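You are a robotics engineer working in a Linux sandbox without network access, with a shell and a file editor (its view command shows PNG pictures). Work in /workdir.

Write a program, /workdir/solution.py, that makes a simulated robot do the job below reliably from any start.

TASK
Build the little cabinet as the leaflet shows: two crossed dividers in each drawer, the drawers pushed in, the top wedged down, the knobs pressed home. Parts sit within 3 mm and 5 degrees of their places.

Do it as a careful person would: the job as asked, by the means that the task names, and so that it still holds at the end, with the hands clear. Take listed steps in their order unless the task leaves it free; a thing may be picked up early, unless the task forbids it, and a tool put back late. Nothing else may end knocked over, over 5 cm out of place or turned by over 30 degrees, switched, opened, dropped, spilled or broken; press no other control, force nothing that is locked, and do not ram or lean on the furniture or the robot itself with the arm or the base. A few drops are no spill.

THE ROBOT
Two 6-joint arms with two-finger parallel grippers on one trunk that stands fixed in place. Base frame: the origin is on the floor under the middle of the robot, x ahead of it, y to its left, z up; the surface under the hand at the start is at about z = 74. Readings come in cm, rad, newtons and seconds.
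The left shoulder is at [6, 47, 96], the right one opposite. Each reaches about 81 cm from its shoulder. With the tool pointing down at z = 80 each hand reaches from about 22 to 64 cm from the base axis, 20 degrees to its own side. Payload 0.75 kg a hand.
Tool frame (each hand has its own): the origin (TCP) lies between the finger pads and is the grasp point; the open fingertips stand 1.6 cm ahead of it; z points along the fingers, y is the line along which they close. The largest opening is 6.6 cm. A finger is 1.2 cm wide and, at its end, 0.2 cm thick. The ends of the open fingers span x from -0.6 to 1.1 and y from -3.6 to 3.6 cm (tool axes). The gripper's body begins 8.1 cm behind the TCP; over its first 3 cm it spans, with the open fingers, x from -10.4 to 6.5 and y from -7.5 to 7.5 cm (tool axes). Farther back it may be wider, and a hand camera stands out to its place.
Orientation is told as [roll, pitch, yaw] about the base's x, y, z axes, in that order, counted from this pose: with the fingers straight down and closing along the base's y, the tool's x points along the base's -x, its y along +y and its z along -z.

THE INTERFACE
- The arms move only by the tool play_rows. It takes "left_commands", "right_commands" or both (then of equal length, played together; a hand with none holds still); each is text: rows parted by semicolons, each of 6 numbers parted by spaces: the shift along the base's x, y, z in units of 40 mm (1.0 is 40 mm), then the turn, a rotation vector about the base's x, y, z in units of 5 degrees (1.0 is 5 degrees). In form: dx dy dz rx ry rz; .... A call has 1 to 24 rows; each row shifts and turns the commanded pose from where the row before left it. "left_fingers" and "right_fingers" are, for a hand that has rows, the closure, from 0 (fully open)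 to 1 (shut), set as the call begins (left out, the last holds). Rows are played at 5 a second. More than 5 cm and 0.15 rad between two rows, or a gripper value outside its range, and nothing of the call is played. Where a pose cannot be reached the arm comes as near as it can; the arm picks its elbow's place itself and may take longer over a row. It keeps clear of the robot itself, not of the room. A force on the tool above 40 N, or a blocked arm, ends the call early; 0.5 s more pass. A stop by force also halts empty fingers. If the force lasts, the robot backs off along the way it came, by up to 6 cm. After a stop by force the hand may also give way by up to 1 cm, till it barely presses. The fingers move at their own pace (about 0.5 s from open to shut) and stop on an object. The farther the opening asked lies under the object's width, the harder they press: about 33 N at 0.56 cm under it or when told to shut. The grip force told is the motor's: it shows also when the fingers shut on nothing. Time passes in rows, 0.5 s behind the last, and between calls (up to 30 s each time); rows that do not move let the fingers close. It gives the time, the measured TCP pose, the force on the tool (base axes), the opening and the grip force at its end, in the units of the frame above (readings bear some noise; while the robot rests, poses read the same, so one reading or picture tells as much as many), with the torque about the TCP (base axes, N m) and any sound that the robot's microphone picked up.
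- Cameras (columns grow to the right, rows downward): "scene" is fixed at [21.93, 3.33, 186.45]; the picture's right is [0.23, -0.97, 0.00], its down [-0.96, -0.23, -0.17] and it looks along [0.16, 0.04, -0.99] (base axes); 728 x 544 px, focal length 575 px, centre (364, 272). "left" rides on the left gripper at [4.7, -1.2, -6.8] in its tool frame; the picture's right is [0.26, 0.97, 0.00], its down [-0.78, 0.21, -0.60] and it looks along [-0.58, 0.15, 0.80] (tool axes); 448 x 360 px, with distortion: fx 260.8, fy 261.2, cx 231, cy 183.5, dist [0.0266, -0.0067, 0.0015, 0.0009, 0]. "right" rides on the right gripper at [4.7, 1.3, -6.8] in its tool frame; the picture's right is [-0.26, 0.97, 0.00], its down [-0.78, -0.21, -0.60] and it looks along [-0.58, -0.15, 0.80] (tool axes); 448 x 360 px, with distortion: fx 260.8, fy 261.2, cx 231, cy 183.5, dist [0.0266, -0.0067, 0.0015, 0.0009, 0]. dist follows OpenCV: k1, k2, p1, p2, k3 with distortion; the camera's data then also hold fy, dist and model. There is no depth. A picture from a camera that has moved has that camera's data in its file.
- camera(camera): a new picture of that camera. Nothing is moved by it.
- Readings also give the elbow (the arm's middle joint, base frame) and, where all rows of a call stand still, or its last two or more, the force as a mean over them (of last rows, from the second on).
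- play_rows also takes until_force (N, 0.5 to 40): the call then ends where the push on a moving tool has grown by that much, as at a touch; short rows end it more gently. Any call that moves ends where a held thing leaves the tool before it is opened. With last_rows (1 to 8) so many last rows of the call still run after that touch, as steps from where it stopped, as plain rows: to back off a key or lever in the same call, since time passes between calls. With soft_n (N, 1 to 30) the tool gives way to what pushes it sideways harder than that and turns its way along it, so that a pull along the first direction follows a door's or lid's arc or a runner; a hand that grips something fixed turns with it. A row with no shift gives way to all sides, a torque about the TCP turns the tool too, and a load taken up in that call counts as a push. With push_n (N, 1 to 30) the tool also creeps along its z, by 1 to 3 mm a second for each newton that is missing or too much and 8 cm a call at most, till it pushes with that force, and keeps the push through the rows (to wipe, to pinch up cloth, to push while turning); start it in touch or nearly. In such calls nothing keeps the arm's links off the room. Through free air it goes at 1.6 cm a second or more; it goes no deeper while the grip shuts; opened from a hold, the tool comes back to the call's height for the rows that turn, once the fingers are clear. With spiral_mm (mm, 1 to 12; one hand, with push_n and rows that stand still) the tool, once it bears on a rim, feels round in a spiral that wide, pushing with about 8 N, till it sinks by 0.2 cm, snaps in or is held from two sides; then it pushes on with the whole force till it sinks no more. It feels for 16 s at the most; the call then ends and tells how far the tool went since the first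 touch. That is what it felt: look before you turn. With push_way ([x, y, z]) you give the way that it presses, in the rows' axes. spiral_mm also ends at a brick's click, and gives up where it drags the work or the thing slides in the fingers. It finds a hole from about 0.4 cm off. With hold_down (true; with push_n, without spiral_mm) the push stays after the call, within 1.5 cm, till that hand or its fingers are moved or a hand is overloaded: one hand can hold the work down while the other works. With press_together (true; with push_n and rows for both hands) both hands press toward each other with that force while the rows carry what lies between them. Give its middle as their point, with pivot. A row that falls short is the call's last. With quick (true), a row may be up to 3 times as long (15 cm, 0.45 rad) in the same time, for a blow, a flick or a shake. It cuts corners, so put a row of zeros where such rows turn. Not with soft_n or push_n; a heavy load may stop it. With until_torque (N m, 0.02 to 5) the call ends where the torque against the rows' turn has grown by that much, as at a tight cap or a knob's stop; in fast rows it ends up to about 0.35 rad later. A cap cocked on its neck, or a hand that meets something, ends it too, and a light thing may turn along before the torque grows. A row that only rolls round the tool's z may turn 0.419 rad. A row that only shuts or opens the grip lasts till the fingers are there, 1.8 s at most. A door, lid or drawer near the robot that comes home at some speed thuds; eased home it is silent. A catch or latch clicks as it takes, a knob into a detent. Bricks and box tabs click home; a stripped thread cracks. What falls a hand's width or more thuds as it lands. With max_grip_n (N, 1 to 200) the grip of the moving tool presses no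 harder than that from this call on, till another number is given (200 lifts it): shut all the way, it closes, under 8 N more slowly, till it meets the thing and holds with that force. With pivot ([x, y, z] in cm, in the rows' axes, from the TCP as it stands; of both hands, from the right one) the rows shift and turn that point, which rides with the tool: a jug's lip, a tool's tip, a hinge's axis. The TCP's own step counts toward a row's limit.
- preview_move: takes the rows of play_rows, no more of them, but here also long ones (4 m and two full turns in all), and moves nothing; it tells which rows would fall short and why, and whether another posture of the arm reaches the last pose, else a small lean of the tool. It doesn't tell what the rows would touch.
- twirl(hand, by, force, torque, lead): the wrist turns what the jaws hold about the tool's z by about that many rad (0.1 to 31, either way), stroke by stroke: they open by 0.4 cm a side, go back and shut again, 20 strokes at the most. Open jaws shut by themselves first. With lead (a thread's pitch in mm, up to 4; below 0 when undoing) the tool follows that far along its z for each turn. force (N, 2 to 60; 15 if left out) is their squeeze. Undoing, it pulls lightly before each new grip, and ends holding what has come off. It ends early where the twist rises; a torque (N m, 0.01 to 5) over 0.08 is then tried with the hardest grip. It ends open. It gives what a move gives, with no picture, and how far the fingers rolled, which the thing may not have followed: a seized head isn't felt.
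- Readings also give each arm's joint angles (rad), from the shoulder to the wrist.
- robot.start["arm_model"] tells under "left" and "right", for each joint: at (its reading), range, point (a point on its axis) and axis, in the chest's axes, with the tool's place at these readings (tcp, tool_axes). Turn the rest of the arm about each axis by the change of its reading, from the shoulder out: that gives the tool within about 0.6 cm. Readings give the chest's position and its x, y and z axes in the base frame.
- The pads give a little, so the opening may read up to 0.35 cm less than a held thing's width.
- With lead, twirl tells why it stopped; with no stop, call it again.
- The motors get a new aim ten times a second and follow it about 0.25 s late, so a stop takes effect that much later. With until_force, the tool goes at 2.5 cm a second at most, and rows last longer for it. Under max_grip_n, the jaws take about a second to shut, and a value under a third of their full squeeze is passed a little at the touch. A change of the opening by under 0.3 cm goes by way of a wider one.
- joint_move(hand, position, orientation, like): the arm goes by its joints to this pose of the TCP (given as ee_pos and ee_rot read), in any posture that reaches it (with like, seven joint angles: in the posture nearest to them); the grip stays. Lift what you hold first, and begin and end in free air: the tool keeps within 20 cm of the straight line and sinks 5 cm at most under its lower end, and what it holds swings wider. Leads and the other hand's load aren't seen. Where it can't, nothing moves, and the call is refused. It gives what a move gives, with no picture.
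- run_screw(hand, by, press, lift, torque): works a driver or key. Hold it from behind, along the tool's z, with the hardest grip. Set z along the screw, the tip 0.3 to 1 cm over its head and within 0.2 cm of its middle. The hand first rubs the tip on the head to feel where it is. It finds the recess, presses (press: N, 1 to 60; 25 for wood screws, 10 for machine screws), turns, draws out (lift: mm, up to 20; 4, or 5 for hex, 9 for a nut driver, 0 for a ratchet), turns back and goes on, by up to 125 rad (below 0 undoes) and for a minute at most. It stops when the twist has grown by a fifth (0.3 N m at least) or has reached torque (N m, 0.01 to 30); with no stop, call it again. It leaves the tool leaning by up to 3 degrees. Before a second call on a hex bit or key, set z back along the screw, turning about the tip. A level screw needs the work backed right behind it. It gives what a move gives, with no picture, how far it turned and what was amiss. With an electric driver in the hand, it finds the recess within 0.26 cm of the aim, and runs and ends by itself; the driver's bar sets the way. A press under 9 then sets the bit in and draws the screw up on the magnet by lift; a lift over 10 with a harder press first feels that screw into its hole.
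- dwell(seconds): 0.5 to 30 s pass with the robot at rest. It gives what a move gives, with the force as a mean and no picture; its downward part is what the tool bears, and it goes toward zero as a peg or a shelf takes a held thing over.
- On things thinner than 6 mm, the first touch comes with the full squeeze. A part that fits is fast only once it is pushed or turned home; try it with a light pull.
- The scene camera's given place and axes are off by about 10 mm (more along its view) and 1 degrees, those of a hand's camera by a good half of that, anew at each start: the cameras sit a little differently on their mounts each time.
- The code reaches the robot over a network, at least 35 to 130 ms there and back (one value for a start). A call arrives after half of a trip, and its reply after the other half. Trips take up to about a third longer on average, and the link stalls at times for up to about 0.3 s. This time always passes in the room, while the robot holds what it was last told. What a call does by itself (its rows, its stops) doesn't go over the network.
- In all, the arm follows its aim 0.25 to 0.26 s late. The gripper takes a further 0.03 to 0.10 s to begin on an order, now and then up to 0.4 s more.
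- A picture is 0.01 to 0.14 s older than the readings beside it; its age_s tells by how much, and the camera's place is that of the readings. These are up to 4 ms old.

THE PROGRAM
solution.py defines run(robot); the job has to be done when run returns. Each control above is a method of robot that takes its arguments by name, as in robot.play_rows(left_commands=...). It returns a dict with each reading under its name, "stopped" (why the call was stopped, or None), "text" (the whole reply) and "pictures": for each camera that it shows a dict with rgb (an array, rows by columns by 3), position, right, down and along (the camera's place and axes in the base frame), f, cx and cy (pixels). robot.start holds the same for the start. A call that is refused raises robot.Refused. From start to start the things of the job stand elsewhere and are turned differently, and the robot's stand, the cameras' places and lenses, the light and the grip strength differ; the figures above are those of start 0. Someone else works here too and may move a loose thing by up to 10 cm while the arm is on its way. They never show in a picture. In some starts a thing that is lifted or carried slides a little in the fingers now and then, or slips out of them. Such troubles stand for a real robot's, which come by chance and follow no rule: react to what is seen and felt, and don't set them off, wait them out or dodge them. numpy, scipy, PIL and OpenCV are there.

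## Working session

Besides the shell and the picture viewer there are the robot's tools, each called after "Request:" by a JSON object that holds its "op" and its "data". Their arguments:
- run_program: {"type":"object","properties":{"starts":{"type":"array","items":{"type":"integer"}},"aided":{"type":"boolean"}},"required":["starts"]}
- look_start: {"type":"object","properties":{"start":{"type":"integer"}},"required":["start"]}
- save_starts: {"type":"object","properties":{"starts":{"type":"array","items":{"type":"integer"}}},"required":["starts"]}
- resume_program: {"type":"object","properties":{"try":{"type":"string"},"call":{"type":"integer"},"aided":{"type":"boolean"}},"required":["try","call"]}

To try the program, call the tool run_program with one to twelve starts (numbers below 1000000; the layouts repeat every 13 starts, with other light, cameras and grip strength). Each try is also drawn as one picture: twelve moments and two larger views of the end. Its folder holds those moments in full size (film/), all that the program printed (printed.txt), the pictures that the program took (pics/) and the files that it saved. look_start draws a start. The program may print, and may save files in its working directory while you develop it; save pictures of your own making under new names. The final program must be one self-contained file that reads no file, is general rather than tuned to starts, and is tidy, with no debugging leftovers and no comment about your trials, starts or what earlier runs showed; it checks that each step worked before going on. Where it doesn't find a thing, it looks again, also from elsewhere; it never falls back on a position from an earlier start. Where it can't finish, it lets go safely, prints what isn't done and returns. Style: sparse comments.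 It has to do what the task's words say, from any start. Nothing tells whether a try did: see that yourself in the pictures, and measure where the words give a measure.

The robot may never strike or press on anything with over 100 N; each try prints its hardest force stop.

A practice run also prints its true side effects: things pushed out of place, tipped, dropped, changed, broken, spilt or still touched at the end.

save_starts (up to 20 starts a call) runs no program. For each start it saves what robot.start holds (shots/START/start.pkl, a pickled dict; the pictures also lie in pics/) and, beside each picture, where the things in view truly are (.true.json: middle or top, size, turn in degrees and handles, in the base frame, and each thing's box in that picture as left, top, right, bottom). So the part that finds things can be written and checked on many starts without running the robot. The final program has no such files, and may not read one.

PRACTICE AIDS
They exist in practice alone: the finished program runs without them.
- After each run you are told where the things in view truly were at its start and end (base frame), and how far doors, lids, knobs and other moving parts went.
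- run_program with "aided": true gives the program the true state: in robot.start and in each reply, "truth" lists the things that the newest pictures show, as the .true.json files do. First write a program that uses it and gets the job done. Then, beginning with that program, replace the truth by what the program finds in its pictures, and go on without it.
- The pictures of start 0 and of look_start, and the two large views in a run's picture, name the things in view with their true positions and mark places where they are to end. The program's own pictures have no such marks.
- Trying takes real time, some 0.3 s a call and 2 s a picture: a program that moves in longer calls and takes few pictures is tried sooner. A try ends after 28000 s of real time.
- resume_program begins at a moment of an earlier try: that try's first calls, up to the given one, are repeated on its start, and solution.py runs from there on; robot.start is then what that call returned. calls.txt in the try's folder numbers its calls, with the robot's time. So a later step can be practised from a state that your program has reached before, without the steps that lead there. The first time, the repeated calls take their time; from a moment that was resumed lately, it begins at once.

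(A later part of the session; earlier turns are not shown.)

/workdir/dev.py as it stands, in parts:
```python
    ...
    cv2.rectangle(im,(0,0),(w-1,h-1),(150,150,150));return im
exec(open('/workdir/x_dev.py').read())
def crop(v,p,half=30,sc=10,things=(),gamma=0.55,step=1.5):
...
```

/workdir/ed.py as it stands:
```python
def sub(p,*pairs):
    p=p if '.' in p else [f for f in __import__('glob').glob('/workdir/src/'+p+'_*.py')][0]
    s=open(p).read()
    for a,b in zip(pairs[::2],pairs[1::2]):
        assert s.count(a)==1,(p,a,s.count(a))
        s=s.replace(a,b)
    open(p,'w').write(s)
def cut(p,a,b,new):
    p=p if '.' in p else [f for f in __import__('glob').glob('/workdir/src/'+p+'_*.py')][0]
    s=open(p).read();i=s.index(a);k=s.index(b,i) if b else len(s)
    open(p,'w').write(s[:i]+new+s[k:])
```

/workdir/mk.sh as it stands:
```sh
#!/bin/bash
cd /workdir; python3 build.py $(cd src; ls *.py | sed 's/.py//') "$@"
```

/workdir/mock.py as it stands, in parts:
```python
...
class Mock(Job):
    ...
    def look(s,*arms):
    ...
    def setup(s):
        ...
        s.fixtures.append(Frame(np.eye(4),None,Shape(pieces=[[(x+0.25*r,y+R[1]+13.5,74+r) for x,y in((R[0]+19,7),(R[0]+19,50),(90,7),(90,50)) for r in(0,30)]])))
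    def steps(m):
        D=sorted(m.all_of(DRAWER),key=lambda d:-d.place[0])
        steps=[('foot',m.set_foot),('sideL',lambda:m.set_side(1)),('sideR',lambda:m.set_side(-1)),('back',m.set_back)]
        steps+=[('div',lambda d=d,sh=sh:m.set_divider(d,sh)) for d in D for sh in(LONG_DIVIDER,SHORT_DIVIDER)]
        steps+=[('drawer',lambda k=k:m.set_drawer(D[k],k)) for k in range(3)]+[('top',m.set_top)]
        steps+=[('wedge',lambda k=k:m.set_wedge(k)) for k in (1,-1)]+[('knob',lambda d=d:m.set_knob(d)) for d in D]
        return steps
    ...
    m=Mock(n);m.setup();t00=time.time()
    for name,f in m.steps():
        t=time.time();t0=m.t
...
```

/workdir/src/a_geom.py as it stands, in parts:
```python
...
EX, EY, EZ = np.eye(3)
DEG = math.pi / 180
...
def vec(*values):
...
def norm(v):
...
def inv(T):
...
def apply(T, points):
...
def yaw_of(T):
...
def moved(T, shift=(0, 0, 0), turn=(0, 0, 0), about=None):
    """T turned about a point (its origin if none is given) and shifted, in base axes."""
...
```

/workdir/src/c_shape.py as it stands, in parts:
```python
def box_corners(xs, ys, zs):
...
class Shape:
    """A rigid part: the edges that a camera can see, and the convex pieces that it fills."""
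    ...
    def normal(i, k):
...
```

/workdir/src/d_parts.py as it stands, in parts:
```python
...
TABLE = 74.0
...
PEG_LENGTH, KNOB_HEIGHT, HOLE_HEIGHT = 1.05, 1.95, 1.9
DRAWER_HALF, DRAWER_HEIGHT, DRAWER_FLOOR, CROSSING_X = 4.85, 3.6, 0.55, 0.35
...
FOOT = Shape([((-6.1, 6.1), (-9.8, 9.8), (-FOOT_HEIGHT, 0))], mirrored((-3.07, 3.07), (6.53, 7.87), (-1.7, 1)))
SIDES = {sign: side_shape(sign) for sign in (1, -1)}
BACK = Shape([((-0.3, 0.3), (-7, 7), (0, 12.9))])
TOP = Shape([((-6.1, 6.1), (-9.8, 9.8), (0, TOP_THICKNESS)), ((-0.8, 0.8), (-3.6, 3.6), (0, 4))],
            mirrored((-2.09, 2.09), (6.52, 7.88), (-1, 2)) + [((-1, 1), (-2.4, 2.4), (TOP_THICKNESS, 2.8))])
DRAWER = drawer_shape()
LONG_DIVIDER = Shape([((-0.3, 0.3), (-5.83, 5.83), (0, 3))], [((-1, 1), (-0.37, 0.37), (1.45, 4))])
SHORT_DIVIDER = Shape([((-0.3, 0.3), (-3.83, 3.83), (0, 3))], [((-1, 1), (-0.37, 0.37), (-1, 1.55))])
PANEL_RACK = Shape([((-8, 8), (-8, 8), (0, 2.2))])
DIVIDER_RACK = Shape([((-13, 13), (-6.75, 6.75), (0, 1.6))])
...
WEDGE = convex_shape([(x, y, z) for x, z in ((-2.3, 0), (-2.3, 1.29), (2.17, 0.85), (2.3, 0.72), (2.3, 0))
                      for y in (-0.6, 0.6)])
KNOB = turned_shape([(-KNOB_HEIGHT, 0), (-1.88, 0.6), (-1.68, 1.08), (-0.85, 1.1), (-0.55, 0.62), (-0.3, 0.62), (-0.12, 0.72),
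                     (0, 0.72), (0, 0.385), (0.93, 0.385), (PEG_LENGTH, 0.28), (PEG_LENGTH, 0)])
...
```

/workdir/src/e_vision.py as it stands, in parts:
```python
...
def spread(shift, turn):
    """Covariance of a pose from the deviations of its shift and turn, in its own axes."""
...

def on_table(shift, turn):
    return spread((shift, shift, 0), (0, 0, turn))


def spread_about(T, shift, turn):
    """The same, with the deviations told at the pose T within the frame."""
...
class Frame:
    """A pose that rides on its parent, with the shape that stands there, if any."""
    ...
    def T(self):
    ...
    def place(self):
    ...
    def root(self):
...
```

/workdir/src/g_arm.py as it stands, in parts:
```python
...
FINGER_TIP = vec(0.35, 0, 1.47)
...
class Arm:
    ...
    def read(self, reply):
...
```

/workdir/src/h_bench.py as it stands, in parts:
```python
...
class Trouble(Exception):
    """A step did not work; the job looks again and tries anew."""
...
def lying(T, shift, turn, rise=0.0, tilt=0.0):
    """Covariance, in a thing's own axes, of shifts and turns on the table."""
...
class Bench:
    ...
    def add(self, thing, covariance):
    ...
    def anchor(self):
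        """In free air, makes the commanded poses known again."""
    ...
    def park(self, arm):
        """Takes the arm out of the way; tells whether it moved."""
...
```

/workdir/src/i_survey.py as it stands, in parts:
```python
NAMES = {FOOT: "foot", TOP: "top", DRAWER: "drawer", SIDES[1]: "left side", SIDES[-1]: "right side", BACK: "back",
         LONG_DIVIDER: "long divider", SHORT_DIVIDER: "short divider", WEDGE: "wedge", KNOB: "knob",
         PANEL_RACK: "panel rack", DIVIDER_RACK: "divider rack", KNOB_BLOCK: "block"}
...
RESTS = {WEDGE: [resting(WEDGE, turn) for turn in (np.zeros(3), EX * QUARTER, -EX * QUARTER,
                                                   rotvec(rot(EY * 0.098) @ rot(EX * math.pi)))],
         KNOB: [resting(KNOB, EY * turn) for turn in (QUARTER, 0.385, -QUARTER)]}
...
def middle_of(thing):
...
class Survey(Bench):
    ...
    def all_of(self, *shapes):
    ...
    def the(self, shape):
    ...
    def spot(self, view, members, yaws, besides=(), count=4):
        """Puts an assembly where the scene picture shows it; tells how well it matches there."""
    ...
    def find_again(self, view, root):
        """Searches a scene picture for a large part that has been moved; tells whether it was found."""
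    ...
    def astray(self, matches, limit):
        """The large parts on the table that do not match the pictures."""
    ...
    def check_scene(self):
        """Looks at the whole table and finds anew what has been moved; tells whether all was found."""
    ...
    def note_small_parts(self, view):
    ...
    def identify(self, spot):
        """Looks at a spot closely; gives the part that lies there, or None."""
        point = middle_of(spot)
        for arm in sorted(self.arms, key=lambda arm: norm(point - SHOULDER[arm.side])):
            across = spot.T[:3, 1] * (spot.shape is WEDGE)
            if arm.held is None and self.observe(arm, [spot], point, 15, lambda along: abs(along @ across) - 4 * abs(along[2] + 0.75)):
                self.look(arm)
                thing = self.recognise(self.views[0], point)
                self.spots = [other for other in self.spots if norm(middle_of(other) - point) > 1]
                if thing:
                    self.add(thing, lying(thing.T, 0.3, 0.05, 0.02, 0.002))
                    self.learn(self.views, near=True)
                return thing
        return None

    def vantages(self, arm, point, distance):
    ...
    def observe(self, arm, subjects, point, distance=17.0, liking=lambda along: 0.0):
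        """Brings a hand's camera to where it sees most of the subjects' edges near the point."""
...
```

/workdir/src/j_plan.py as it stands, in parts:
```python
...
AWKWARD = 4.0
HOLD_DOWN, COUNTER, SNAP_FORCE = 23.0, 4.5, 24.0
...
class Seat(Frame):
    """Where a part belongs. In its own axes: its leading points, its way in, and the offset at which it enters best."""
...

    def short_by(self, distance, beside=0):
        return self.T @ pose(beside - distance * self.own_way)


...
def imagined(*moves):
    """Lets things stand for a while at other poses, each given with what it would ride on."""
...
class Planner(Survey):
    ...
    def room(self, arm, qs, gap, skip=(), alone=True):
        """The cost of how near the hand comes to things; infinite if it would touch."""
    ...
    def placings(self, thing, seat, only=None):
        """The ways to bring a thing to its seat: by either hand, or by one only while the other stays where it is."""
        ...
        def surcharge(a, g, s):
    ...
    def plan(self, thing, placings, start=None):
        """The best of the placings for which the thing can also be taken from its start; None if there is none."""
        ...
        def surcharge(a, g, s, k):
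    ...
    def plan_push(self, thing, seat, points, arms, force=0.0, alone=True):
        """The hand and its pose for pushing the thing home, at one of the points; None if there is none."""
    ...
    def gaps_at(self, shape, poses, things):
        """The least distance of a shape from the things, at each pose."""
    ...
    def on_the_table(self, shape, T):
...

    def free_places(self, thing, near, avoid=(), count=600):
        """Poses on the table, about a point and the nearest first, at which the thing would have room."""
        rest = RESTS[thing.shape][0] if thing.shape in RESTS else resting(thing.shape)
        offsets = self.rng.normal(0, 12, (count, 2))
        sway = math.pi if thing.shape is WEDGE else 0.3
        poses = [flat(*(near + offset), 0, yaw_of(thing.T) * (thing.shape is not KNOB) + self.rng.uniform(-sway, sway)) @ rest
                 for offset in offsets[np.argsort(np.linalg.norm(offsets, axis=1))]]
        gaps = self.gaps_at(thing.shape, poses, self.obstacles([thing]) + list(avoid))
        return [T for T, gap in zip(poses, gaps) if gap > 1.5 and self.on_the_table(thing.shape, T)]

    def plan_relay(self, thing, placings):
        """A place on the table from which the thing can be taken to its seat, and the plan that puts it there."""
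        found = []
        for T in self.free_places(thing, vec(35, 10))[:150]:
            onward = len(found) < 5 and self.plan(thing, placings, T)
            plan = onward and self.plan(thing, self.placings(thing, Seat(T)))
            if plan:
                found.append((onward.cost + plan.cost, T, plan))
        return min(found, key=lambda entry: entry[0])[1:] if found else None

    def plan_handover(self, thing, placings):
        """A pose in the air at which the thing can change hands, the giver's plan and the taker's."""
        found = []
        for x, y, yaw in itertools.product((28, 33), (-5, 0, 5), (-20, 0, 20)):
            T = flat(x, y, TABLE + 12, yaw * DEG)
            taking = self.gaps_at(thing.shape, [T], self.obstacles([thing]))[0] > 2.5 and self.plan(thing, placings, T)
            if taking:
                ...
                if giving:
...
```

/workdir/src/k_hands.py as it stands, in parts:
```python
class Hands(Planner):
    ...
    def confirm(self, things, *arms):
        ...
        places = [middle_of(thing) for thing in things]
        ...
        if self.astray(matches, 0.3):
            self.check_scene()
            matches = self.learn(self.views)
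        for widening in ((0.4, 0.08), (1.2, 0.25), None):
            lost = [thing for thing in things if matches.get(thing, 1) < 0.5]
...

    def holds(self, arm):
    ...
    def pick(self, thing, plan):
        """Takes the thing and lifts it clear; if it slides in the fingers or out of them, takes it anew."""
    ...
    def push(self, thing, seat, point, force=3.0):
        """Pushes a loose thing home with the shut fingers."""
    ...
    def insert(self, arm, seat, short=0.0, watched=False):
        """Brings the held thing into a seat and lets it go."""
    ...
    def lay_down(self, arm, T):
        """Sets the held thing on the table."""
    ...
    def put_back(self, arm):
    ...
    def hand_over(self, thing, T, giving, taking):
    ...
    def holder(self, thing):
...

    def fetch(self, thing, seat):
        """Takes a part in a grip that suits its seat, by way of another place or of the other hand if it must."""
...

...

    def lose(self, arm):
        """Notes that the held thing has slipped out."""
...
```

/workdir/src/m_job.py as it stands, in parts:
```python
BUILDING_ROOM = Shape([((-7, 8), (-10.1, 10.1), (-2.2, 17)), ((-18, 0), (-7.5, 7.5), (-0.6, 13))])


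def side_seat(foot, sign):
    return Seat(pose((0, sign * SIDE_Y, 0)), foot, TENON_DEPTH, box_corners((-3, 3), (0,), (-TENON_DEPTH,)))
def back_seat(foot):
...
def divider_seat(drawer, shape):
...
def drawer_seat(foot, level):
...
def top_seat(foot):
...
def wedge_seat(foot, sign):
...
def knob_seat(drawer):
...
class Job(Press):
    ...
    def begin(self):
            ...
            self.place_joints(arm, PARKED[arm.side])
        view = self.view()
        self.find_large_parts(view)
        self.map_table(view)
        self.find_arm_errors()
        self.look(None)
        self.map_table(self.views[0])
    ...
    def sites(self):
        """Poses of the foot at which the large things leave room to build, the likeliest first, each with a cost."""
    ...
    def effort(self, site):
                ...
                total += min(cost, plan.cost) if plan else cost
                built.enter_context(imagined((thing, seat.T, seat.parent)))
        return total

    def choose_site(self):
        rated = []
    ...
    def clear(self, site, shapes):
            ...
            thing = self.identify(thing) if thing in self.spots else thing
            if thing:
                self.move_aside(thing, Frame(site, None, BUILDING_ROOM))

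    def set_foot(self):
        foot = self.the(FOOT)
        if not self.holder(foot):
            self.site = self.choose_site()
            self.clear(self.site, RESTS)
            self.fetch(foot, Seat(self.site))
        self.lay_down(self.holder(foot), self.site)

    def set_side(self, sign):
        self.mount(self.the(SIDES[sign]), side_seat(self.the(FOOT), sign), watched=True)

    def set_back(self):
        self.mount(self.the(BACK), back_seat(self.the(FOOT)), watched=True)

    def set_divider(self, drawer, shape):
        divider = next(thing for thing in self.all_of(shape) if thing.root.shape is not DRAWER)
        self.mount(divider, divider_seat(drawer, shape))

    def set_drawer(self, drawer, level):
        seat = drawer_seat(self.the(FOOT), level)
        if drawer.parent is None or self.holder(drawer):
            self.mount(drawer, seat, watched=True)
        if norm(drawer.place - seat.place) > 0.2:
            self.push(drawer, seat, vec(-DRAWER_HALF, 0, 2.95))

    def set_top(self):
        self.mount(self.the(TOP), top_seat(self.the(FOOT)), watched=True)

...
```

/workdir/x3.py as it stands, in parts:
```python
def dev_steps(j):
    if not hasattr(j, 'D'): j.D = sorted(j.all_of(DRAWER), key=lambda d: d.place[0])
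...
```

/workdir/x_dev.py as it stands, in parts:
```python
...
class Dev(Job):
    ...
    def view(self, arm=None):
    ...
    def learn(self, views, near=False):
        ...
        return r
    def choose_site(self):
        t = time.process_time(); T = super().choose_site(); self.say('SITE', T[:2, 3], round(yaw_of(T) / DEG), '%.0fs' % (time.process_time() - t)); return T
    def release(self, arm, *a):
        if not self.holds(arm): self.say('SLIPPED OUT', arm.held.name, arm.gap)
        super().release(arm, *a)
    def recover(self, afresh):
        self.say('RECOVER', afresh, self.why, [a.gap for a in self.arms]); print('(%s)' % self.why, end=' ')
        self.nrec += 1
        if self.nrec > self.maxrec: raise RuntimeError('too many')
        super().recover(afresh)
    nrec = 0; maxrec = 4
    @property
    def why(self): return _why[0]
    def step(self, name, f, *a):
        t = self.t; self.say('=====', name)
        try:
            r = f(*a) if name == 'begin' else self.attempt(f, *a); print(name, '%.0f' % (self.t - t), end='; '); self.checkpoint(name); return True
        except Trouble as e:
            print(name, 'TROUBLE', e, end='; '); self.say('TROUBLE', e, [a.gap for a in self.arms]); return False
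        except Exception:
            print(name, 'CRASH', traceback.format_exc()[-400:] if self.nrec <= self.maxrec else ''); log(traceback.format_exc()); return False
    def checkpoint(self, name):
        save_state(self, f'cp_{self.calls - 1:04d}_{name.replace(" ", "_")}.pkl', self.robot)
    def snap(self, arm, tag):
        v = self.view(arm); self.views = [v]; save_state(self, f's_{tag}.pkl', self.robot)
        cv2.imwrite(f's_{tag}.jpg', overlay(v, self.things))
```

```bash
cd /workdir; (for n in 0 1 2 3 4 5 6; do echo $n; done | xargs -P2 -I{} sh -c 'timeout 200 python3 -u mock.py {} > v/mock{}.txt 2>&1; echo "{} rc $?"'); for n in 0 1 2 3 4 5 6; do tail -n 2 v/mock$n.txt | cut -c1-500; done
```

```text
1 rc 0
0 rc 124
2 rc 0
4 rc 0
3 rc 0
5 rc 0
6 rc 0
    push top left cost 0.41 lean 15 short 0.0 tip [-3.9  2.6  1.3] z [-0.1 -0.2 -1. ] x [ 0.5  0.8 -0.3]
   knob cpu 10.8 sim 74
   knob cpu 12.3 sim 77
1 site [44.  2.] -10 sim 824 cpu 95 foot:r1.5 lefts:r1.1 right:r0.6 back:r2.2 longd:l2.4 short:l1.4 longd:l0.8 short:l0.8 longd:l0.8 short:l0.8 drawe:l3.3 pushd:l0.8 drawe:l1.7 pushd:l0.7 drawe:l0.5 top:r0.8 wedge:r2.3 wedge:l1.6 wedge:r1.7 knob:r4.7 pusht:l2.7 F:r16.4 pushk:l1.1 pusht:r0.6 F:l24.7 knob:r2.2 pusht:l1.7 F:r15.8 pushk:l0.8 pusht:r0.6 F:l24.7 knob:r1.7 pusht:l0.6 F:r16.9 pushk:l0.8 pusht:r0.6 F:l24.9
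   knob cpu 7.8 sim 77
2 site [44.  6.] 0 sim 880 cpu 118 foot:l1.2 lefts:l1.8 right:r0.6 back:r2.2 back:l1.2 longd:l1.2 short:l1.1 longd:l0.8 short:l0.8 longd:l0.8 short:l0.8 drawe:l3.0 pushd:l0.8 drawe:l1.6 pushd:l0.8 drawe:l0.6 top:r0.9 wedge:r2.4 wedge:l2.0 wedge:l2.6 wedge:r1.8 knob:r2.8 pusht:l0.4 F:r17.1 pushk:l1.4 pusht:r0.7 F:l22.8 knob:r2.5 pusht:l1.5 F:r15.9 pushk:l1.2 pusht:r0.7 F:l22.8 knob:r1.8 pusht:l0.5 F:r17.1 pushk:l1.1 pusht:r0.7 F:l22.9
   knob cpu 20.8 sim 81
3 site [44.  3.] -10 sim 830 cpu 167 foot:l1.3 lefts:r1.3 right:r0.5 back:r2.4 longd:l1.4 short:l1.2 longd:l0.8 short:l0.7 longd:l0.8 short:l0.8 drawe:l3.0 pushd:l0.8 drawe:l1.5 pushd:l0.7 drawe:l0.6 top:r0.8 wedge:r1.7 wedge:l1.6 wedge:r1.6 knob:r2.6 knob:l1.4 pusht:r0.6 F:l25.4 pushk:l0.7 pusht:r0.4 F:l25.4 knob:r2.5 pusht:l1.6 F:r15.3 pushk:l0.8 pusht:r0.6 F:l25.4 knob:r2.1 pusht:l0.6 F:r16.4 pushk:l0.8 pusht:r0.6 F:l25.6
  !! wedge no grip brings the wedge to its place
4 site [42.  8.] 0 sim 484 cpu 76 foot:l1.2 lefts:l1.8 right:r0.6 back:r2.2 back:l0.7 longd:l1.0 short:l0.9 longd:l0.8 short:l0.8 longd:l0.8 short:l0.8 drawe:l2.9 pushd:l2.0 drawe:l1.6 pushd:l0.8 drawe:l0.5 top:r0.9
  !! wedge no grip brings the wedge to its place
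5 site [42.  8.] 0 sim 525 cpu 75 foot:l1.2 lefts:l1.8 right:r0.6 back:r2.2 back:l0.7 longd:l1.0 short:l0.9 longd:l0.8 short:l0.8 longd:l0.8 short:l0.8 drawe:l3.3 pushd:l2.0 drawe:l1.0 drawe:l1.6 pushd:l0.8 drawe:l0.5 top:r1.0
   knob cpu 5.6 sim 71
6 site [45.  2.] 10 sim 812 cpu 109 foot:l1.4 lefts:r1.4 right:r0.6 back:r2.2 back:l1.6 longd:l1.1 short:l1.1 longd:l0.8 short:l0.8 longd:l0.7 short:l0.7 drawe:l3.3 pushd:l0.9 drawe:l1.9 pushd:l0.8 drawe:l1.1 drawe:l0.7 top:r0.9 wedge:r2.1 wedge:l1.6 wedge:r1.6 knob:r1.9 pusht:l0.5 F:r22.5 pushk:r1.2 pusht:l0.4 F:r22.5 knob:r1.2 pusht:l1.7 F:r22.1 pushk:r1.2 pusht:l0.4 F:r22.5 knob:r0.8 pusht:l0.6 F:r22.5 pushk:r1.1 pusht:l0.4 F:r22.6
```

View /workdir/start0/pics/000_scene.png

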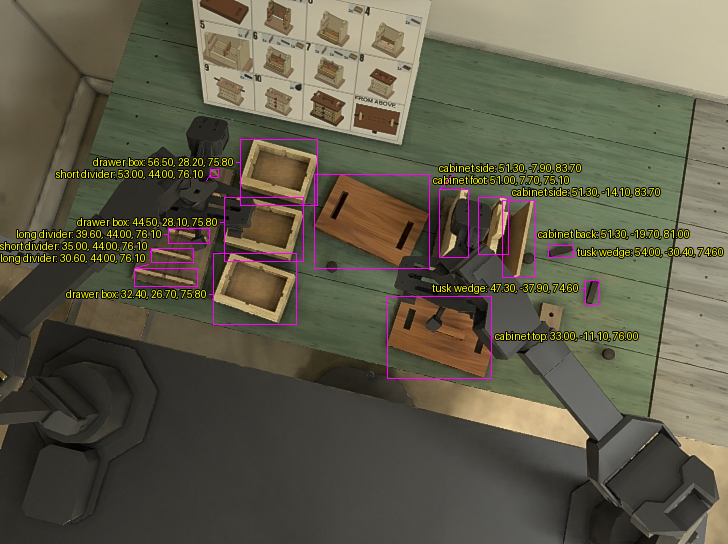

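```bash
cd /workdir; grep cpu v/mock0.txt | tr '\n' ' '; echo; tail -n 4 v/mock4.txt | cut -c1-200; python3 - <<'E'
exec(open('/workdir/mock.py').read().split("if __name__")[0])
for n in range(13):
    m=Mock(n);m.setup()
    print(n,'W',[(tuple(w.place[:2].round(0).astype(int).tolist()),round(yaw_of(w.T)/DEG)) for w in m.all_of(WEDGE)],'D',sorted([tuple(w.place[:2].round(0).astype(int).tolist())+(round(yaw_of(w.T)/DEG),) for w in m.all_of(DRAWER)]),'rack',m.the(PANEL_RACK).place[:2].round(0),'drack',m.the(DIVIDER_RACK).place[:2].round(0))
E
```

```text
   foot cpu 44.3 sim 19    sideL cpu 0.4 sim 31    sideR cpu 1.7 sim 32    back cpu 4.6 sim 80    div cpu 0.4 sim 30    div cpu 0.2 sim 26    div cpu 0.3 sim 26    div cpu 0.3 sim 26    div cpu 0.4 sim 22    div cpu 0.3 sim 23    drawer cpu 9.3 sim 50    drawer cpu 6.9 sim 52    drawer cpu 1.6 sim 33    top cpu 1.6 sim 32    wedge cpu 5.7 sim 77    wedge cpu 1.1 sim 30    knob cpu 8.8 sim 80    knob cpu 10.8 sim 74 
     top right cost 0.95 lean 40 short 0.0 tip [0.  0.8 2.4] z [ 0.   0.6 -0.8] x [-0.   0.8  0.6]
   top cpu 0.5 sim 35
  !! wedge no grip brings the wedge to its place
4 site [42.  8.] 0 sim 484 cpu 76 foot:l1.2 lefts:l1.8 right:r0.6 back:r2.2 back:l0.7 longd:l1.0 short:l0.9 longd:l0.8 short:l0.8 longd:l0.8 short:l0.8 drawe:l2.9 pushd:l2.0 drawe:l1.6 pushd:l0.8 draw
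0 W [((47, -38), 174), ((54, -30), 119)] D [(32, 27, -6), (44, 28, -1), (56, 28, -2)] rack [ 51. -14.] drack [42. 44.]
1 W [((31, -32), -16), ((51, -44), -23)] D [(38, 21, -3), (51, 20, 7), (63, 22, 0)] rack [ 56. -18.] drack [47. 39.]
2 W [((62, -24), -163), ((63, 11), 119)] D [(32, 26, 9), (45, 26, 4), (60, 28, -1)] rack [ 51. -14.] drack [42. 44.]
3 W [((30, -48), 164), ((54, -38), -88)] D [(30, 24, -1), (43, 23, 5), (61, 24, -1)] rack [ 51. -18.] drack [42. 39.]
4 W [((57, 4), -173), ((66, -19), 50)] D [(32, 29, -6), (45, 28, 1), (58, 28, 0)] rack [ 51. -14.] drack [42. 44.]
5 W [((59, 6), -38), ((63, -5), -1)] D [(34, 29, 2), (46, 28, 0), (57, 28, -2)] rack [ 51. -14.] drack [42. 44.]
6 W [((25, -44), 66), ((44, -44), -86)] D [(26, 14, -4), (38, 23, 4), (58, 20, 17)] rack [ 46. -18.] drack [37. 39.]
7 W [((44, -46), 149), ((58, -31), -129)] D [(38, 23, 3), (50, 24, -5), (63, 22, -4)] rack [ 56. -18.] drack [47. 39.]
8 W [((24, -45), 115), ((40, -44), -82)] D [(27, 22, -10), (41, 22, -8), (54, 18, -6)] rack [ 46. -18.] drack [37. 39.]
9 W [((33, -48), -175), ((46, -49), -171)] D [(26, 22, -1), (40, 23, 10), (53, 22, 2)] rack [ 46. -18.] drack [37. 39.]
10 W [((28, -33), -54), ((50, -31), 104)] D [(33, 28, -2), (46, 28, -2), (61, 26, -26)] rack [ 51. -14.] drack [42. 44.]
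11 W [((56, -22), 165), ((56, 13), -161)] D [(32, 34, -2), (46, 32, 0), (60, 34, 20)] rack [51. -8.] drack [42. 49.]
12 W [((48, -33), 7), ((68, -20), 33)] D [(39, 31, -4), (51, 29, -2), (64, 32, -7)] rack [56. -8.] drack [47. 49.]
```

```bash
cd /workdir; cat > t19.py <<'E'
exec(open('/workdir/mock.py').read().split("if __name__")[0])
for n in (7,12,1,10):
    m=Mock(n);m.setup()
    d=max(m.all_of(DRAWER),key=lambda d:d.place[0])
    seat=divider_seat(d,LONG_DIVIDER)
    for div in m.all_of(LONG_DIVIDER):
        pl=m.placings(div,seat);p=m.plan(div,pl)
        print(n,d.place,div.place,p and round(p.cost,2))
    for g,grip in enumerate(pl.grips):
        b=pl.bounds[0,g,0]
        if b<math.inf: print('   ',apply(grip.T,FINGER_TIP).round(1),grip.T[:3,2].round(2),grip.T[:3,0].round(2),round(b,2),round(pl.surcharge(0,g,0),2))
E
python3 t19.py
```

```text
7 [63.4 22.  74. ] [35.6 39.  74.6] None
7 [63.4 22.  74. ] [44.6 39.  74.6] None
7 [63.4 22.  74. ] [53.6 39.  74.6] None
12 [64.2 32.3 74. ] [35.6 49.  74.6] None
12 [64.2 32.3 74. ] [44.6 49.  74.6] None
12 [64.2 32.3 74. ] [53.6 49.  74.6] None
1 [63.2 22.5 74. ] [35.6 39.  74.6] 2.43
1 [63.2 22.5 74. ] [44.6 39.  74.6] 2.44
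1 [63.2 22.5 74. ] [53.6 39.  74.6] 2.47
    [0.  0.9 1.6] [ 0.   -0.64 -0.77] [ 0.    0.77 -0.64] 2.16 0.28
    [0.  1.  1.5] [ 0.   -0.5  -0.87] [ 0.    0.87 -0.5 ] 2.02 0.28
    [0.  1.  1.5] [ 0.   -0.5  -0.87] [ 0.   -0.87  0.5 ] 1.45 0.28
10 [60.8 26.  74. ] [30.6 44.  74.6] 1.78
10 [60.8 26.  74. ] [39.6 44.  74.6] 1.7
10 [60.8 26.  74. ] [48.6 44.  74.6] 1.68
    [ 0.  -1.7  1.4] [ 0.   -0.17 -0.98] [ 0.    0.98 -0.17] 1.44 0.28
    [ 0.  -1.7  1.4] [ 0.   -0.17 -0.98] [ 0.   -0.98  0.17] 1.37 0.28
    [ 0.  -1.5  1.4] [ 0.  0. -1.] [-0.  1.  0.] 0.95 0.28
    [ 0.  -1.5  1.4] [ 0.  0. -1.] [ 0. -1.  0.] 0.98 0.28
    [0.  1.5 1.4] [ 0.  0. -1.] [-0.  1.  0.] 1.16 0.28
    [0.  1.5 1.4] [ 0.  0. -1.] [ 0. -1.  0.] 1.26 0.28
    [ 0.  -1.3  1.4] [ 0.    0.17 -0.98] [-0.    0.98  0.17] 0.93 0.28
    [ 0.  -1.3  1.4] [ 0.    0.17 -0.98] [ 0.   -0.98 -0.17] 1.1 0.28
    [0.  1.7 1.4] [ 0.    0.17 -0.98] [-0.    0.98  0.17] 0.98 0.28
    [0.  1.7 1.4] [ 0.    0.17 -0.98] [ 0.   -0.98 -0.17] 1.17 0.28
    [ 0.  -1.2  1.5] [ 0.    0.34 -0.94] [-0.    0.94  0.34] 1.17 0.28
    [ 0.  -1.2  1.5] [ 0.    0.34 -0.94] [ 0.   -0.94 -0.34] 1.46 0.28
    [0.  1.8 1.5] [ 0.    0.34 -0.94] [-0.    0.94  0.34] 1.09 0.28
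    [0.  1.8 1.5] [ 0.    0.34 -0.94] [ 0.   -0.94 -0.34] 1.4 0.28
    [0.  2.  1.5] [ 0.    0.5  -0.87] [ 0.   -0.87 -0.5 ] 1.91 0.28
```

```bash
cd /workdir; ls v pics | head -60
```

```text
pics:

v:
T.pkl
a.png
all0.png
all1.png
all2.png
all3.png
b.png
c.png
finger.pkl
kin10.pkl
kin2.pkl
kin4.pkl
left.png
mock0.txt
mock1.txt
mock2.txt
mock3.txt
mock4.txt
mock5.txt
mock6.txt
right.png
```

```bash
cd /workdir; cp -r src src_bak_0040; python3 - <<'E'
from ed import *
sub('e','''def on_table(shift, turn):
    return spread((shift, shift, 0), (0, 0, turn))


''','')
cut('j','    def plan_relay','    def plan_handover','''    def cost_of(self, thing, placings):
        plan = self.plan(thing, placings)
        return plan.cost if plan else math.inf

    def plan_move(self, thing, near, onward, avoid):
        """A free place about a point and the plan that puts the thing there; `onward` tells the cost of going on from it."""
        found = []
        for T in self.free_places(thing, near, avoid)[:150]:
            with imagined((thing, T, None)):
                cost = onward() if len(found) < 5 else math.inf
            plan = cost < math.inf and self.plan(thing, self.placings(thing, Seat(T)))
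            if plan:
                found.append((cost + plan.cost, T, plan))
        if not found:
            raise Trouble(f"there is no good place for the {thing.name}")
        return min(found, key=lambda entry: entry[0])[1:]

''')
sub('j','''    def free_places(self, thing, near, avoid=(), count=600):''','''    def free_places(self, thing, near, avoid, count=1500):''',
'''        offsets = self.rng.normal(0, 12, (count, 2))
        sway = math.pi if thing.shape is WEDGE else 0.3
''','''        offsets = self.rng.normal(size=(count, 2)) * self.rng.uniform(2, 16, (count, 1))
        sway = math.pi if thing.shape is WEDGE else 0.6
''')
cut('k','    def fetch(self','    def lose(self','''    def relocate(self, thing, near, onward=lambda: 0.0, avoid=()):
        T, plan = self.plan_move(thing, near, onward, avoid)
        self.pick(thing, plan)
        self.lay_down(plan.arm, T)

    def fetch(self, thing, seat):
        """Takes a part in a grip that suits its seat, by way of another place or of the other hand if it must."""
        placings = self.placings(thing, seat)
        plan = self.plan(thing, placings)
        if (plan is None or plan.cost > AWKWARD) and thing.shape is BACK:
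            handover = self.plan_handover(thing, placings)
            if handover and (plan is None or handover[2].cost < plan.cost - 0.5):
                return self.hand_over(thing, *handover)
        if plan is None and thing.parent is None:
            self.relocate(thing, vec(35, 10), lambda: self.cost_of(thing, placings))
            plan = self.plan(thing, self.placings(thing, seat))
        if plan is None:
            raise Trouble(f"no grip brings the {thing.name} to its place")
        self.pick(thing, plan)

    def mount(self, thing, seat, watched=False):
        """Takes a part to its seat, from wherever it has got to."""
        if not seat.has(thing):
            if not self.holder(thing):
                self.fetch(thing, seat)
            arm = self.holder(thing)
            self.insert(arm, seat, arm.plan.short, watched)

''')
sub('j','''    def short_by(self, distance''','''    def has(self, thing):
        """Whether the thing has been let go in this seat, though it may not be home."""
        off = inv(self.T) @ thing.T
        return (thing.parent is self.parent and norm(np.cross(off[:3, 3], self.own_way)) < 1.5
                and abs(off[:3, 3] @ self.own_way) < self.depth + 1)

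    def short_by(self, distance''')
E
grep -n "on_table\|move_aside" src/*
```

```text
src/m_job.py:102:                self.move_aside(thing, Frame(site, None, BUILDING_ROOM))
```

```bash
cd /workdir; python3 - <<'E'
from ed import *
sub('j','''        for T in self.free_places(thing, near, avoid)[:150]:
            with''','''        for T, gap in self.free_places(thing, near, avoid)[:150]:
            with''','''                found.append((cost + plan.cost, T, plan))
        if not found:
            raise Trouble(f"there is no good place for the {thing.name}")
        return min(found, key=lambda entry: entry[0])[1:]
''','''                found.append((cost + plan.cost - 0.6 * gap, T, plan))
        return min(found, key=lambda entry: entry[0])[1:] if found else None
''','''        return [T for T, gap in zip(poses, gaps) if gap > 1.5 and self.on_the_table(thing.shape, T)]''',
'''        return [(T, gap) for T, gap in zip(poses, gaps) if gap > 1.5 and self.on_the_table(thing.shape, T)]''',
'''at which the thing would have room."""''','''at which the thing would have room, and how much."""''')
sub('k','''        T, plan = self.plan_move(thing, near, onward, avoid)
        self.pick(thing, plan)
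        self.lay_down(plan.arm, T)
''','''        move = self.plan_move(thing, near, onward, avoid)
        if move:
            self.pick(thing, move[1])
            self.lay_down(move[1].arm, move[0])
''')
cut('k','    def recover(self',None,'''    def recover(self, afresh):
        """Gets a clear view after a trouble; to begin afresh, the hands put back what they hold."""
        for arm in self.arms:
            if arm.held and not self.holds(arm):
                self.lose(arm)
            if arm.held and afresh:
                self.put_back(arm)
        for arm in self.arms:
            if arm.adrift or not arm.held:
                self.park(arm)
        self.anchor()
        if not self.check_scene():
            for arm in self.arms:
                self.park(arm)
            self.check_scene()
        self.things = [thing for thing in self.things if thing.parent or thing.shape not in RESTS]
        self.note_small_parts(self.views[0])

    def attempt(self, step, *arguments):
        """Does a step; after a trouble it looks again and tries anew."""
        for count in range(6):
            try:
                if count:
                    self.recover(count % 2 == 0)
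                else:
                    self.check_scene()
                return step(*arguments)
            except Trouble as trouble:
                last = trouble
        raise last
''')
sub('i','''        view = self.view()
        found = [self.find_again(view, thing) for thing in self.astray(self.learn([view]), 0.4)]
        if any(found):
            self.learn([view], near=True)
''','''        found = [self.find_again(self.views[0], thing) for thing in self.astray(self.look(None), 0.4)]
        if any(found):
            self.learn(self.views, near=True)
''','''        point = middle_of(spot)
        for arm in sorted''','''        point, thing = middle_of(spot), None
        for arm in sorted''','''                self.spots = [other for other in self.spots if norm(middle_of(other) - point) > 1]
                if thing:
                    self.add(thing, lying(thing.T, 0.3, 0.05, 0.02, 0.002))
                    self.learn(self.views, near=True)
                return thing
        return None
''','''                if thing:
                    self.add(thing, lying(thing.T, 0.3, 0.05, 0.02, 0.002))
                    self.learn(self.views, near=True)
                    break
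        self.spots.remove(spot)
        return thing

    def overviews(self):
        """Views of the table: from the scene camera, then from the hands."""
        for arm in self.arms:
            self.park(arm)
        self.check_scene()
        yield self.views[0]
        for x, y in itertools.product((35, 58), (-38, -14, 10, 34)):
            arm = self.left if y > 0 else self.right
            if self.observe(arm, [], vec(x, y, TABLE), 32, lambda along: -4 * along[2]):
                self.look(arm)
                yield self.views[0]

    def find_small_part(self, shape):
        """Searches the table till a loose wedge or knob is known."""
        views = self.overviews()
        while all(thing.parent for thing in self.all_of(shape)):
            if self.spots:
                self.identify(min(self.spots, key=lambda spot: spot.shape is not shape))
            elif view := next(views, None):
                self.note_small_parts(view)
            else:
                raise Trouble(f"no {NAMES[shape]} is to be seen")
''')
sub('k','''            self.check_scene()
            matches = self.learn(self.views)
''','''            views = self.views
            self.check_scene()
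            self.views = views
            matches = self.learn(views)
''')
sub('m','''((-18, 0), (-7.5, 7.5), (-0.6, 13))])
''','''((-18, 0), (-7.5, 7.5), (-0.6, 13))])
# With the stretch behind the cabinet, where no hand can reach once it stands.
CLEARING = Shape(pieces=BUILDING_ROOM.pieces + [box_corners((0, 22), (-12, 12), (-2.2, 3))])
''')
cut('m','    def choose_site',None,'''    def choose_site(self):
        rated = []
        for site, crowding in self.sites()[:80]:
            with imagined(*[(thing, moved(thing.T, -50 * EZ), None) for thing in self.in_the_way(site, RESTS)]):
                cost = self.effort(site) + crowding
            if cost < math.inf:
                rated.append((cost, site))
            if len(rated) == 8:
                break
        if not rated:
            raise Trouble("there is no room to build")
        return min(rated, key=lambda entry: entry[0])[1]

    def in_the_way(self, site, shapes, room=BUILDING_ROOM):
        return [thing for thing in self.things + self.spots if thing.parent is None and thing.shape in shapes
                and self.gaps_at(room, [site], [thing])[0] < 0.2]

    def clear(self, site):
        for thing in self.in_the_way(site, RESTS, CLEARING):
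            thing = self.identify(thing) if thing in self.spots else thing
            if thing:
                beside = math.copysign(22, thing.place[1] - site[1, 3])
                self.relocate(thing, apply(site, (-8, beside, 0))[:2], avoid=[Frame(site, None, CLEARING)])
        for thing in self.in_the_way(site, RESTS):
            raise Trouble(f"a {thing.name} is in the way")

    def part_for(self, shape, seat):
        """The part that is in the seat or in a hand; else the loose one that is easiest to bring there."""
        for thing in self.all_of(shape):
            if seat.has(thing) or self.holder(thing):
                return thing
        if shape in RESTS:
            self.find_small_part(shape)
        loose = [thing for thing in self.all_of(shape) if thing.parent is None or thing.parent.shape is DIVIDER_RACK]
        blocking = self.in_the_way(self.the(FOOT).T, [shape])
        return min(loose, key=lambda thing: (thing not in blocking, self.cost_of(thing, self.placings(thing, seat)), -thing.place[0]))

    def set_foot(self):
        foot = self.the(FOOT)
        if not self.holder(foot):
            for arm in self.arms:
                if arm.held:
                    self.put_back(arm)
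            self.site = self.choose_site()
            self.clear(self.site)
            self.fetch(foot, Seat(self.site))
        self.lay_down(self.holder(foot), self.site)

    def set_side(self, sign):
        self.mount(self.the(SIDES[sign]), side_seat(self.the(FOOT), sign), watched=True)

    def set_back(self):
        self.mount(self.the(BACK), back_seat(self.the(FOOT)), watched=True)

    def set_divider(self, drawer, shape):
        if self.holder(drawer):
            self.put_back(self.holder(drawer))
        seat = divider_seat(drawer, shape)
        divider = self.part_for(shape, seat)

        def effort():
            cost = self.cost_of(divider, self.placings(divider, seat))
            return cost if cost < 2 else math.inf
        if divider.root.shape is DIVIDER_RACK and effort() == math.inf:
            self.relocate(drawer, drawer.place[:2], effort, [Frame(self.the(FOOT).T, None, BUILDING_ROOM)])
        self.mount(divider, seat)

    def set_drawer(self, level):
        seat = drawer_seat(self.the(FOOT), level)
        drawer = self.part_for(DRAWER, seat)
        self.mount(drawer, seat, watched=True)
        if norm(drawer.place - seat.place) > 0.2:
            self.push(drawer, seat, vec(-DRAWER_HALF, 0, 2.95))

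    def set_top(self):
        self.mount(self.the(TOP), top_seat(self.the(FOOT)), watched=True)

    def set_wedge(self, sign):
        seat = wedge_seat(self.the(FOOT), sign)
        wedge = self.part_for(WEDGE, seat)
        self.mount(wedge, seat, watched=True)
        if norm(wedge.place - seat.place) > 0.3:
            self.push(wedge, seat, vec(-2.3, 0, 0.65), 1.5)

    def set_knob(self, level):
        seat = knob_seat(sorted(self.all_of(DRAWER), key=lambda drawer: drawer.place[2])[level])
        knob = self.part_for(KNOB, seat)
        self.mount(knob, seat, watched=True)
        if knob not in self.fast:
            self.press(knob, seat, -KNOB_HEIGHT * EX)

    def steps(self):
        """What is to be done, in order: a name, the method and its arguments."""
        drawers, levels = sorted(self.all_of(DRAWER), key=lambda drawer: drawer.place[0]), ("bottom", "middle", "top")
        return ([("foot", self.set_foot)] + [(NAMES[SIDES[sign]], self.set_side, sign) for sign in (1, -1)]
                + [("back", self.set_back)]
                + [(f"{NAMES[shape]} {k + 1}", self.set_divider, drawer, shape)
                   for k, drawer in enumerate(drawers) for shape in (LONG_DIVIDER, SHORT_DIVIDER)]
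                + [(f"{name} drawer", self.set_drawer, k) for k, name in enumerate(levels)] + [("top", self.set_top)]
                + [("left wedge", self.set_wedge, 1), ("right wedge", self.set_wedge, -1)]
                + [(f"{name} knob", self.set_knob, k) for k, name in enumerate(levels)])
''')
sub('m','''                built.enter_context(imagined((thing, seat.T, seat.parent)))
''','''                built.enter_context(imagined((thing, seat.T, seat.parent)))
            press = self.plan_push(knobs[0], knob_seat(drawers[0]), [-KNOB_HEIGHT * EX], self.arms, SNAP_FORCE)
''','''        return total

    def choose''','''        return total + 2 * press.cost if press else math.inf

    def choose''')
cut('x_dev.py','def dev_steps',None,'''NAMES_SHORT = 'foot sideL sideR back div0l div0s div1l div1s div2l div2s drawer0 drawer1 drawer2 top wedge1 wedge-1 knob0 knob1 knob2 check'.split()
def dev_steps(j):
    if not hasattr(j, 'S'): j.S = [(f.__name__, a) for _, f, *a in j.steps()]
    return [(n, lambda f=f, a=a: getattr(j, f)(*a)) for n, (f, a) in zip(NAMES_SHORT, j.S)]
''')
cut('mock.py','    def steps(m):','if __name__','')
sub('mock.py','for name,f in m.steps():','for name,f in dev_steps(m):')
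E
cat > cfg.json <<'E'
{"resume":"/workdir/runs/030_start2/cp_0569_wedge-1.pkl","first":"knob0","last":"knob2"}
E
./mk.sh x_dev.py x3.py; cat build.py; (for n in 7 12 4 5 11 0; do echo $n; done | xargs -P1 -I{} sh -c 'timeout 400 python3 -u mock.py {} > v/mock{}.txt 2>&1') > /dev/null 2>&1 &
```

```text
2505 lines
import sys
files=sys.argv[1:]
out='\n\n'.join(open(f if f.endswith('.py') else f'/workdir/src/{f}.py').read().strip('\n')+'\n' for f in files)
open('/workdir/solution.py','w').write(out)
compile(out,'solution.py','exec')
print(len(out.splitlines()),'lines')Traceback (most recent call last):
  File "<stdin>", line 219, in <module>
  File "/workdir/ed.py", line 10, in cut
    s=open(p).read();i=s.index(a);k=s.index(b,i) if b else len(s)
                       ~~~~~~~^^^
ValueError: substring not found
```

Request:
{"op": "resume_program", "data": {"try": "030_start2", "call": 569, "aided": true}}

```text
start 2: the program ran to its end; ended at 882 s after 1 calls; force stops 0; side effects: none; picture: runs/031_start2/film.png
truly, at the start (base frame, cm): cabinet foot middle [45.1, 6.9, 75.1], turned -82.0 degrees; cabinet side middle [51.3, -7.9, 83.7], turned -90.0 degrees; cabinet side middle [51.3, -14.1, 83.7], turned -90.0 degrees; cabinet back middle [51.3, -19.7, 81.0], turned 0.0 degrees; cabinet top middle [34.2, -15.9, 76.0], turned -87.0 degrees; tusk wedge middle [62.3, -24.1, 74.6], turned 17.0 degrees; tusk wedge middle [62.6, 10.8, 74.6], turned -61.0 degrees; drawer box middle [31.8, 26.3, 75.8], turned -81.0 degrees; long divider middle [30.6, 44.0, 76.1], turned -90.0 degrees; short divider middle [35.0, 44.0, 76.1], turned -90.0 degrees; drawer box middle [44.8, 25.9, 75.8], turned -86.0 degrees; long divider middle [39.6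, 44.0, 76.1], turned -90.0 degrees; short divider middle [44.0, 44.0, 76.1], turned -90.0 degrees; drawer box middle [60.5, 27.6, 75.8], turned -91.0 degrees; long divider middle [48.6, 44.0, 76.1], turned -90.0 degrees; drawer knob middle [51.2, -41.8, 75.5], turned -105.0 degrees
truly, at the end (base frame, cm): cabinet foot middle [42.3, 6.8, 75.1], turned -91.0 degrees; cabinet side middle [42.4, 13.6, 83.7], turned -91.0 degrees; cabinet side middle [42.1, -0.1, 83.7], turned -91.0 degrees; cabinet top middle [42.2, 6.7, 91.2], turned -91.0 degrees; tusk wedge middle [42.1, -0.7, 91.1], turned -93.0 degrees; tusk wedge middle [42.3, 13.7, 91.0], turned 90.0 degrees; drawer box middle [41.8, 6.8, 78.0], turned -91.0 degrees; drawer box middle [41.8, 6.8, 82.6], turned -91.0 degrees; drawer box middle [41.7, 6.7, 87.2], turned -91.0 degrees; drawer knob middle [51.2, -41.8, 75.5], turned -105.0 degrees; drawer knob middle [58.7, -33.0, 75.5], turned 81.0 degrees; drawer knob middle [44.1, -23.2, 75.5], turned -163.0 degrees
knob0 CRASH                                                                                               ~~~~~~~~~~^^^
  File "solution.py", line 2323, in set_knob
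    seat = knob_seat(sorted(self.all_of(DRAWER), key=lambda drawer: drawer.place[2])[level])
                     ~~~~~~~~~~~~~~~~~~~~~~~~~~~~~~~~~~~~~~~~~~~~~~~~~~~~~~~~~~~~~~~^^^^^^^
TypeError: list indices must be integers or slices, not Frame
```

```bash
cd /workdir; pkill -f xargs; pkill -f mock.py; python3 - <<'E'
from ed import *
cut('x3.py','def dev_steps','def run','')
open('x_dev.py','a').write('''NAMES_SHORT = 'foot sideL sideR back div0l div0s div1l div1s div2l div2s drawer0 drawer1 drawer2 top wedge1 wedge-1 knob0 knob1 knob2 check'.split()
def dev_steps(j):
    if not hasattr(j, 'S'): j.S = [(f.__name__, a) for _, f, *a in j.steps()]
    return [(n, lambda f=f, a=a: getattr(j, f)(*a)) for n, (f, a) in zip(NAMES_SHORT, j.S)]
''')
cut('mock.py','    def steps(m):','if __name__','')
sub('mock.py','for name,f in m.steps():','for name,f in dev_steps(m):')
E
./mk.sh x_dev.py x3.py; (for n in 7 12 4 5 11 0; do echo $n; done | xargs -P1 -I{} sh -c 'timeout 400 python3 -u mock.py {} > v/mock{}.txt 2>&1') > /dev/null 2>&1 & sleep 20; cat v/mock7.txt | tail -5
```

```text
2501 lines
```

Request:
{"op": "resume_program", "data": {"try": "030_start2", "call": 569, "aided": true}}

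```text
start 2: the program ran to its end; ended at 1402 s after 285 calls; force stops 0; side effects: none; picture: runs/032_start2/film.png
truly, at the start (base frame, cm): cabinet foot middle [45.1, 6.9, 75.1], turned -82.0 degrees; cabinet side middle [51.3, -7.9, 83.7], turned -90.0 degrees; cabinet side middle [51.3, -14.1, 83.7], turned -90.0 degrees; cabinet back middle [51.3, -19.7, 81.0], turned 0.0 degrees; cabinet top middle [34.2, -15.9, 76.0], turned -87.0 degrees; tusk wedge middle [62.3, -24.1, 74.6], turned 17.0 degrees; tusk wedge middle [62.6, 10.8, 74.6], turned -61.0 degrees; drawer box middle [31.8, 26.3, 75.8], turned -81.0 degrees; long divider middle [30.6, 44.0, 76.1], turned -90.0 degrees; short divider middle [35.0, 44.0, 76.1], turned -90.0 degrees; drawer box middle [44.8, 25.9, 75.8], turned -86.0 degrees; long divider middle [39.6, 44.0, 76.1], turned -90.0 degrees; short divider middle [44.0, 44.0, 76.1], turned -90.0 degrees; drawer box middle [60.5, 27.6, 75.8], turned -91.0 degrees; long divider middle [48.6, 44.0, 76.1], turned -90.0 degrees; drawer knob middle [51.2, -41.8, 75.5], turned -105.0 degrees
truly, at the end (base frame, cm): cabinet foot middle [43.7, 6.1, 75.1], turned -101.0 degrees; cabinet side middle [45.1, 12.8, 83.7], turned -101.0 degrees; cabinet side middle [42.4, -0.6, 83.7], turned -101.0 degrees; cabinet top middle [43.7, 6.2, 91.2], turned -101.0 degrees; tusk wedge middle [42.3, -1.2, 91.0], turned -103.0 degrees; tusk wedge middle [45.1, 13.3, 91.0], turned 79.0 degrees; drawer box middle [43.2, 6.1, 78.0], turned -101.0 degrees; drawer box middle [43.3, 6.2, 82.6], turned -101.0 degrees; long divider middle [43.7, 6.2, 82.7], turned 79.0 degrees; short divider middle [43.7, 6.2, 82.7], turned -11.0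 degrees; drawer box middle [43.3, 6.1, 87.2], turned -101.0 degrees; drawer knob middle [38.0, 7.2, 78.2], turned 76.0 degrees; drawer knob middle [38.1, 7.3, 82.8], turned -102.0 degrees; small frame middle [35.3, -83.0, 76.3], turned -90.0 degrees
knob0 143; knob1 172; (the top is not where it was) (the knob is not where it was) (the knob is not where it was) (the knob is not where it was) (the knob is not where it was) knob2 CRASH
```

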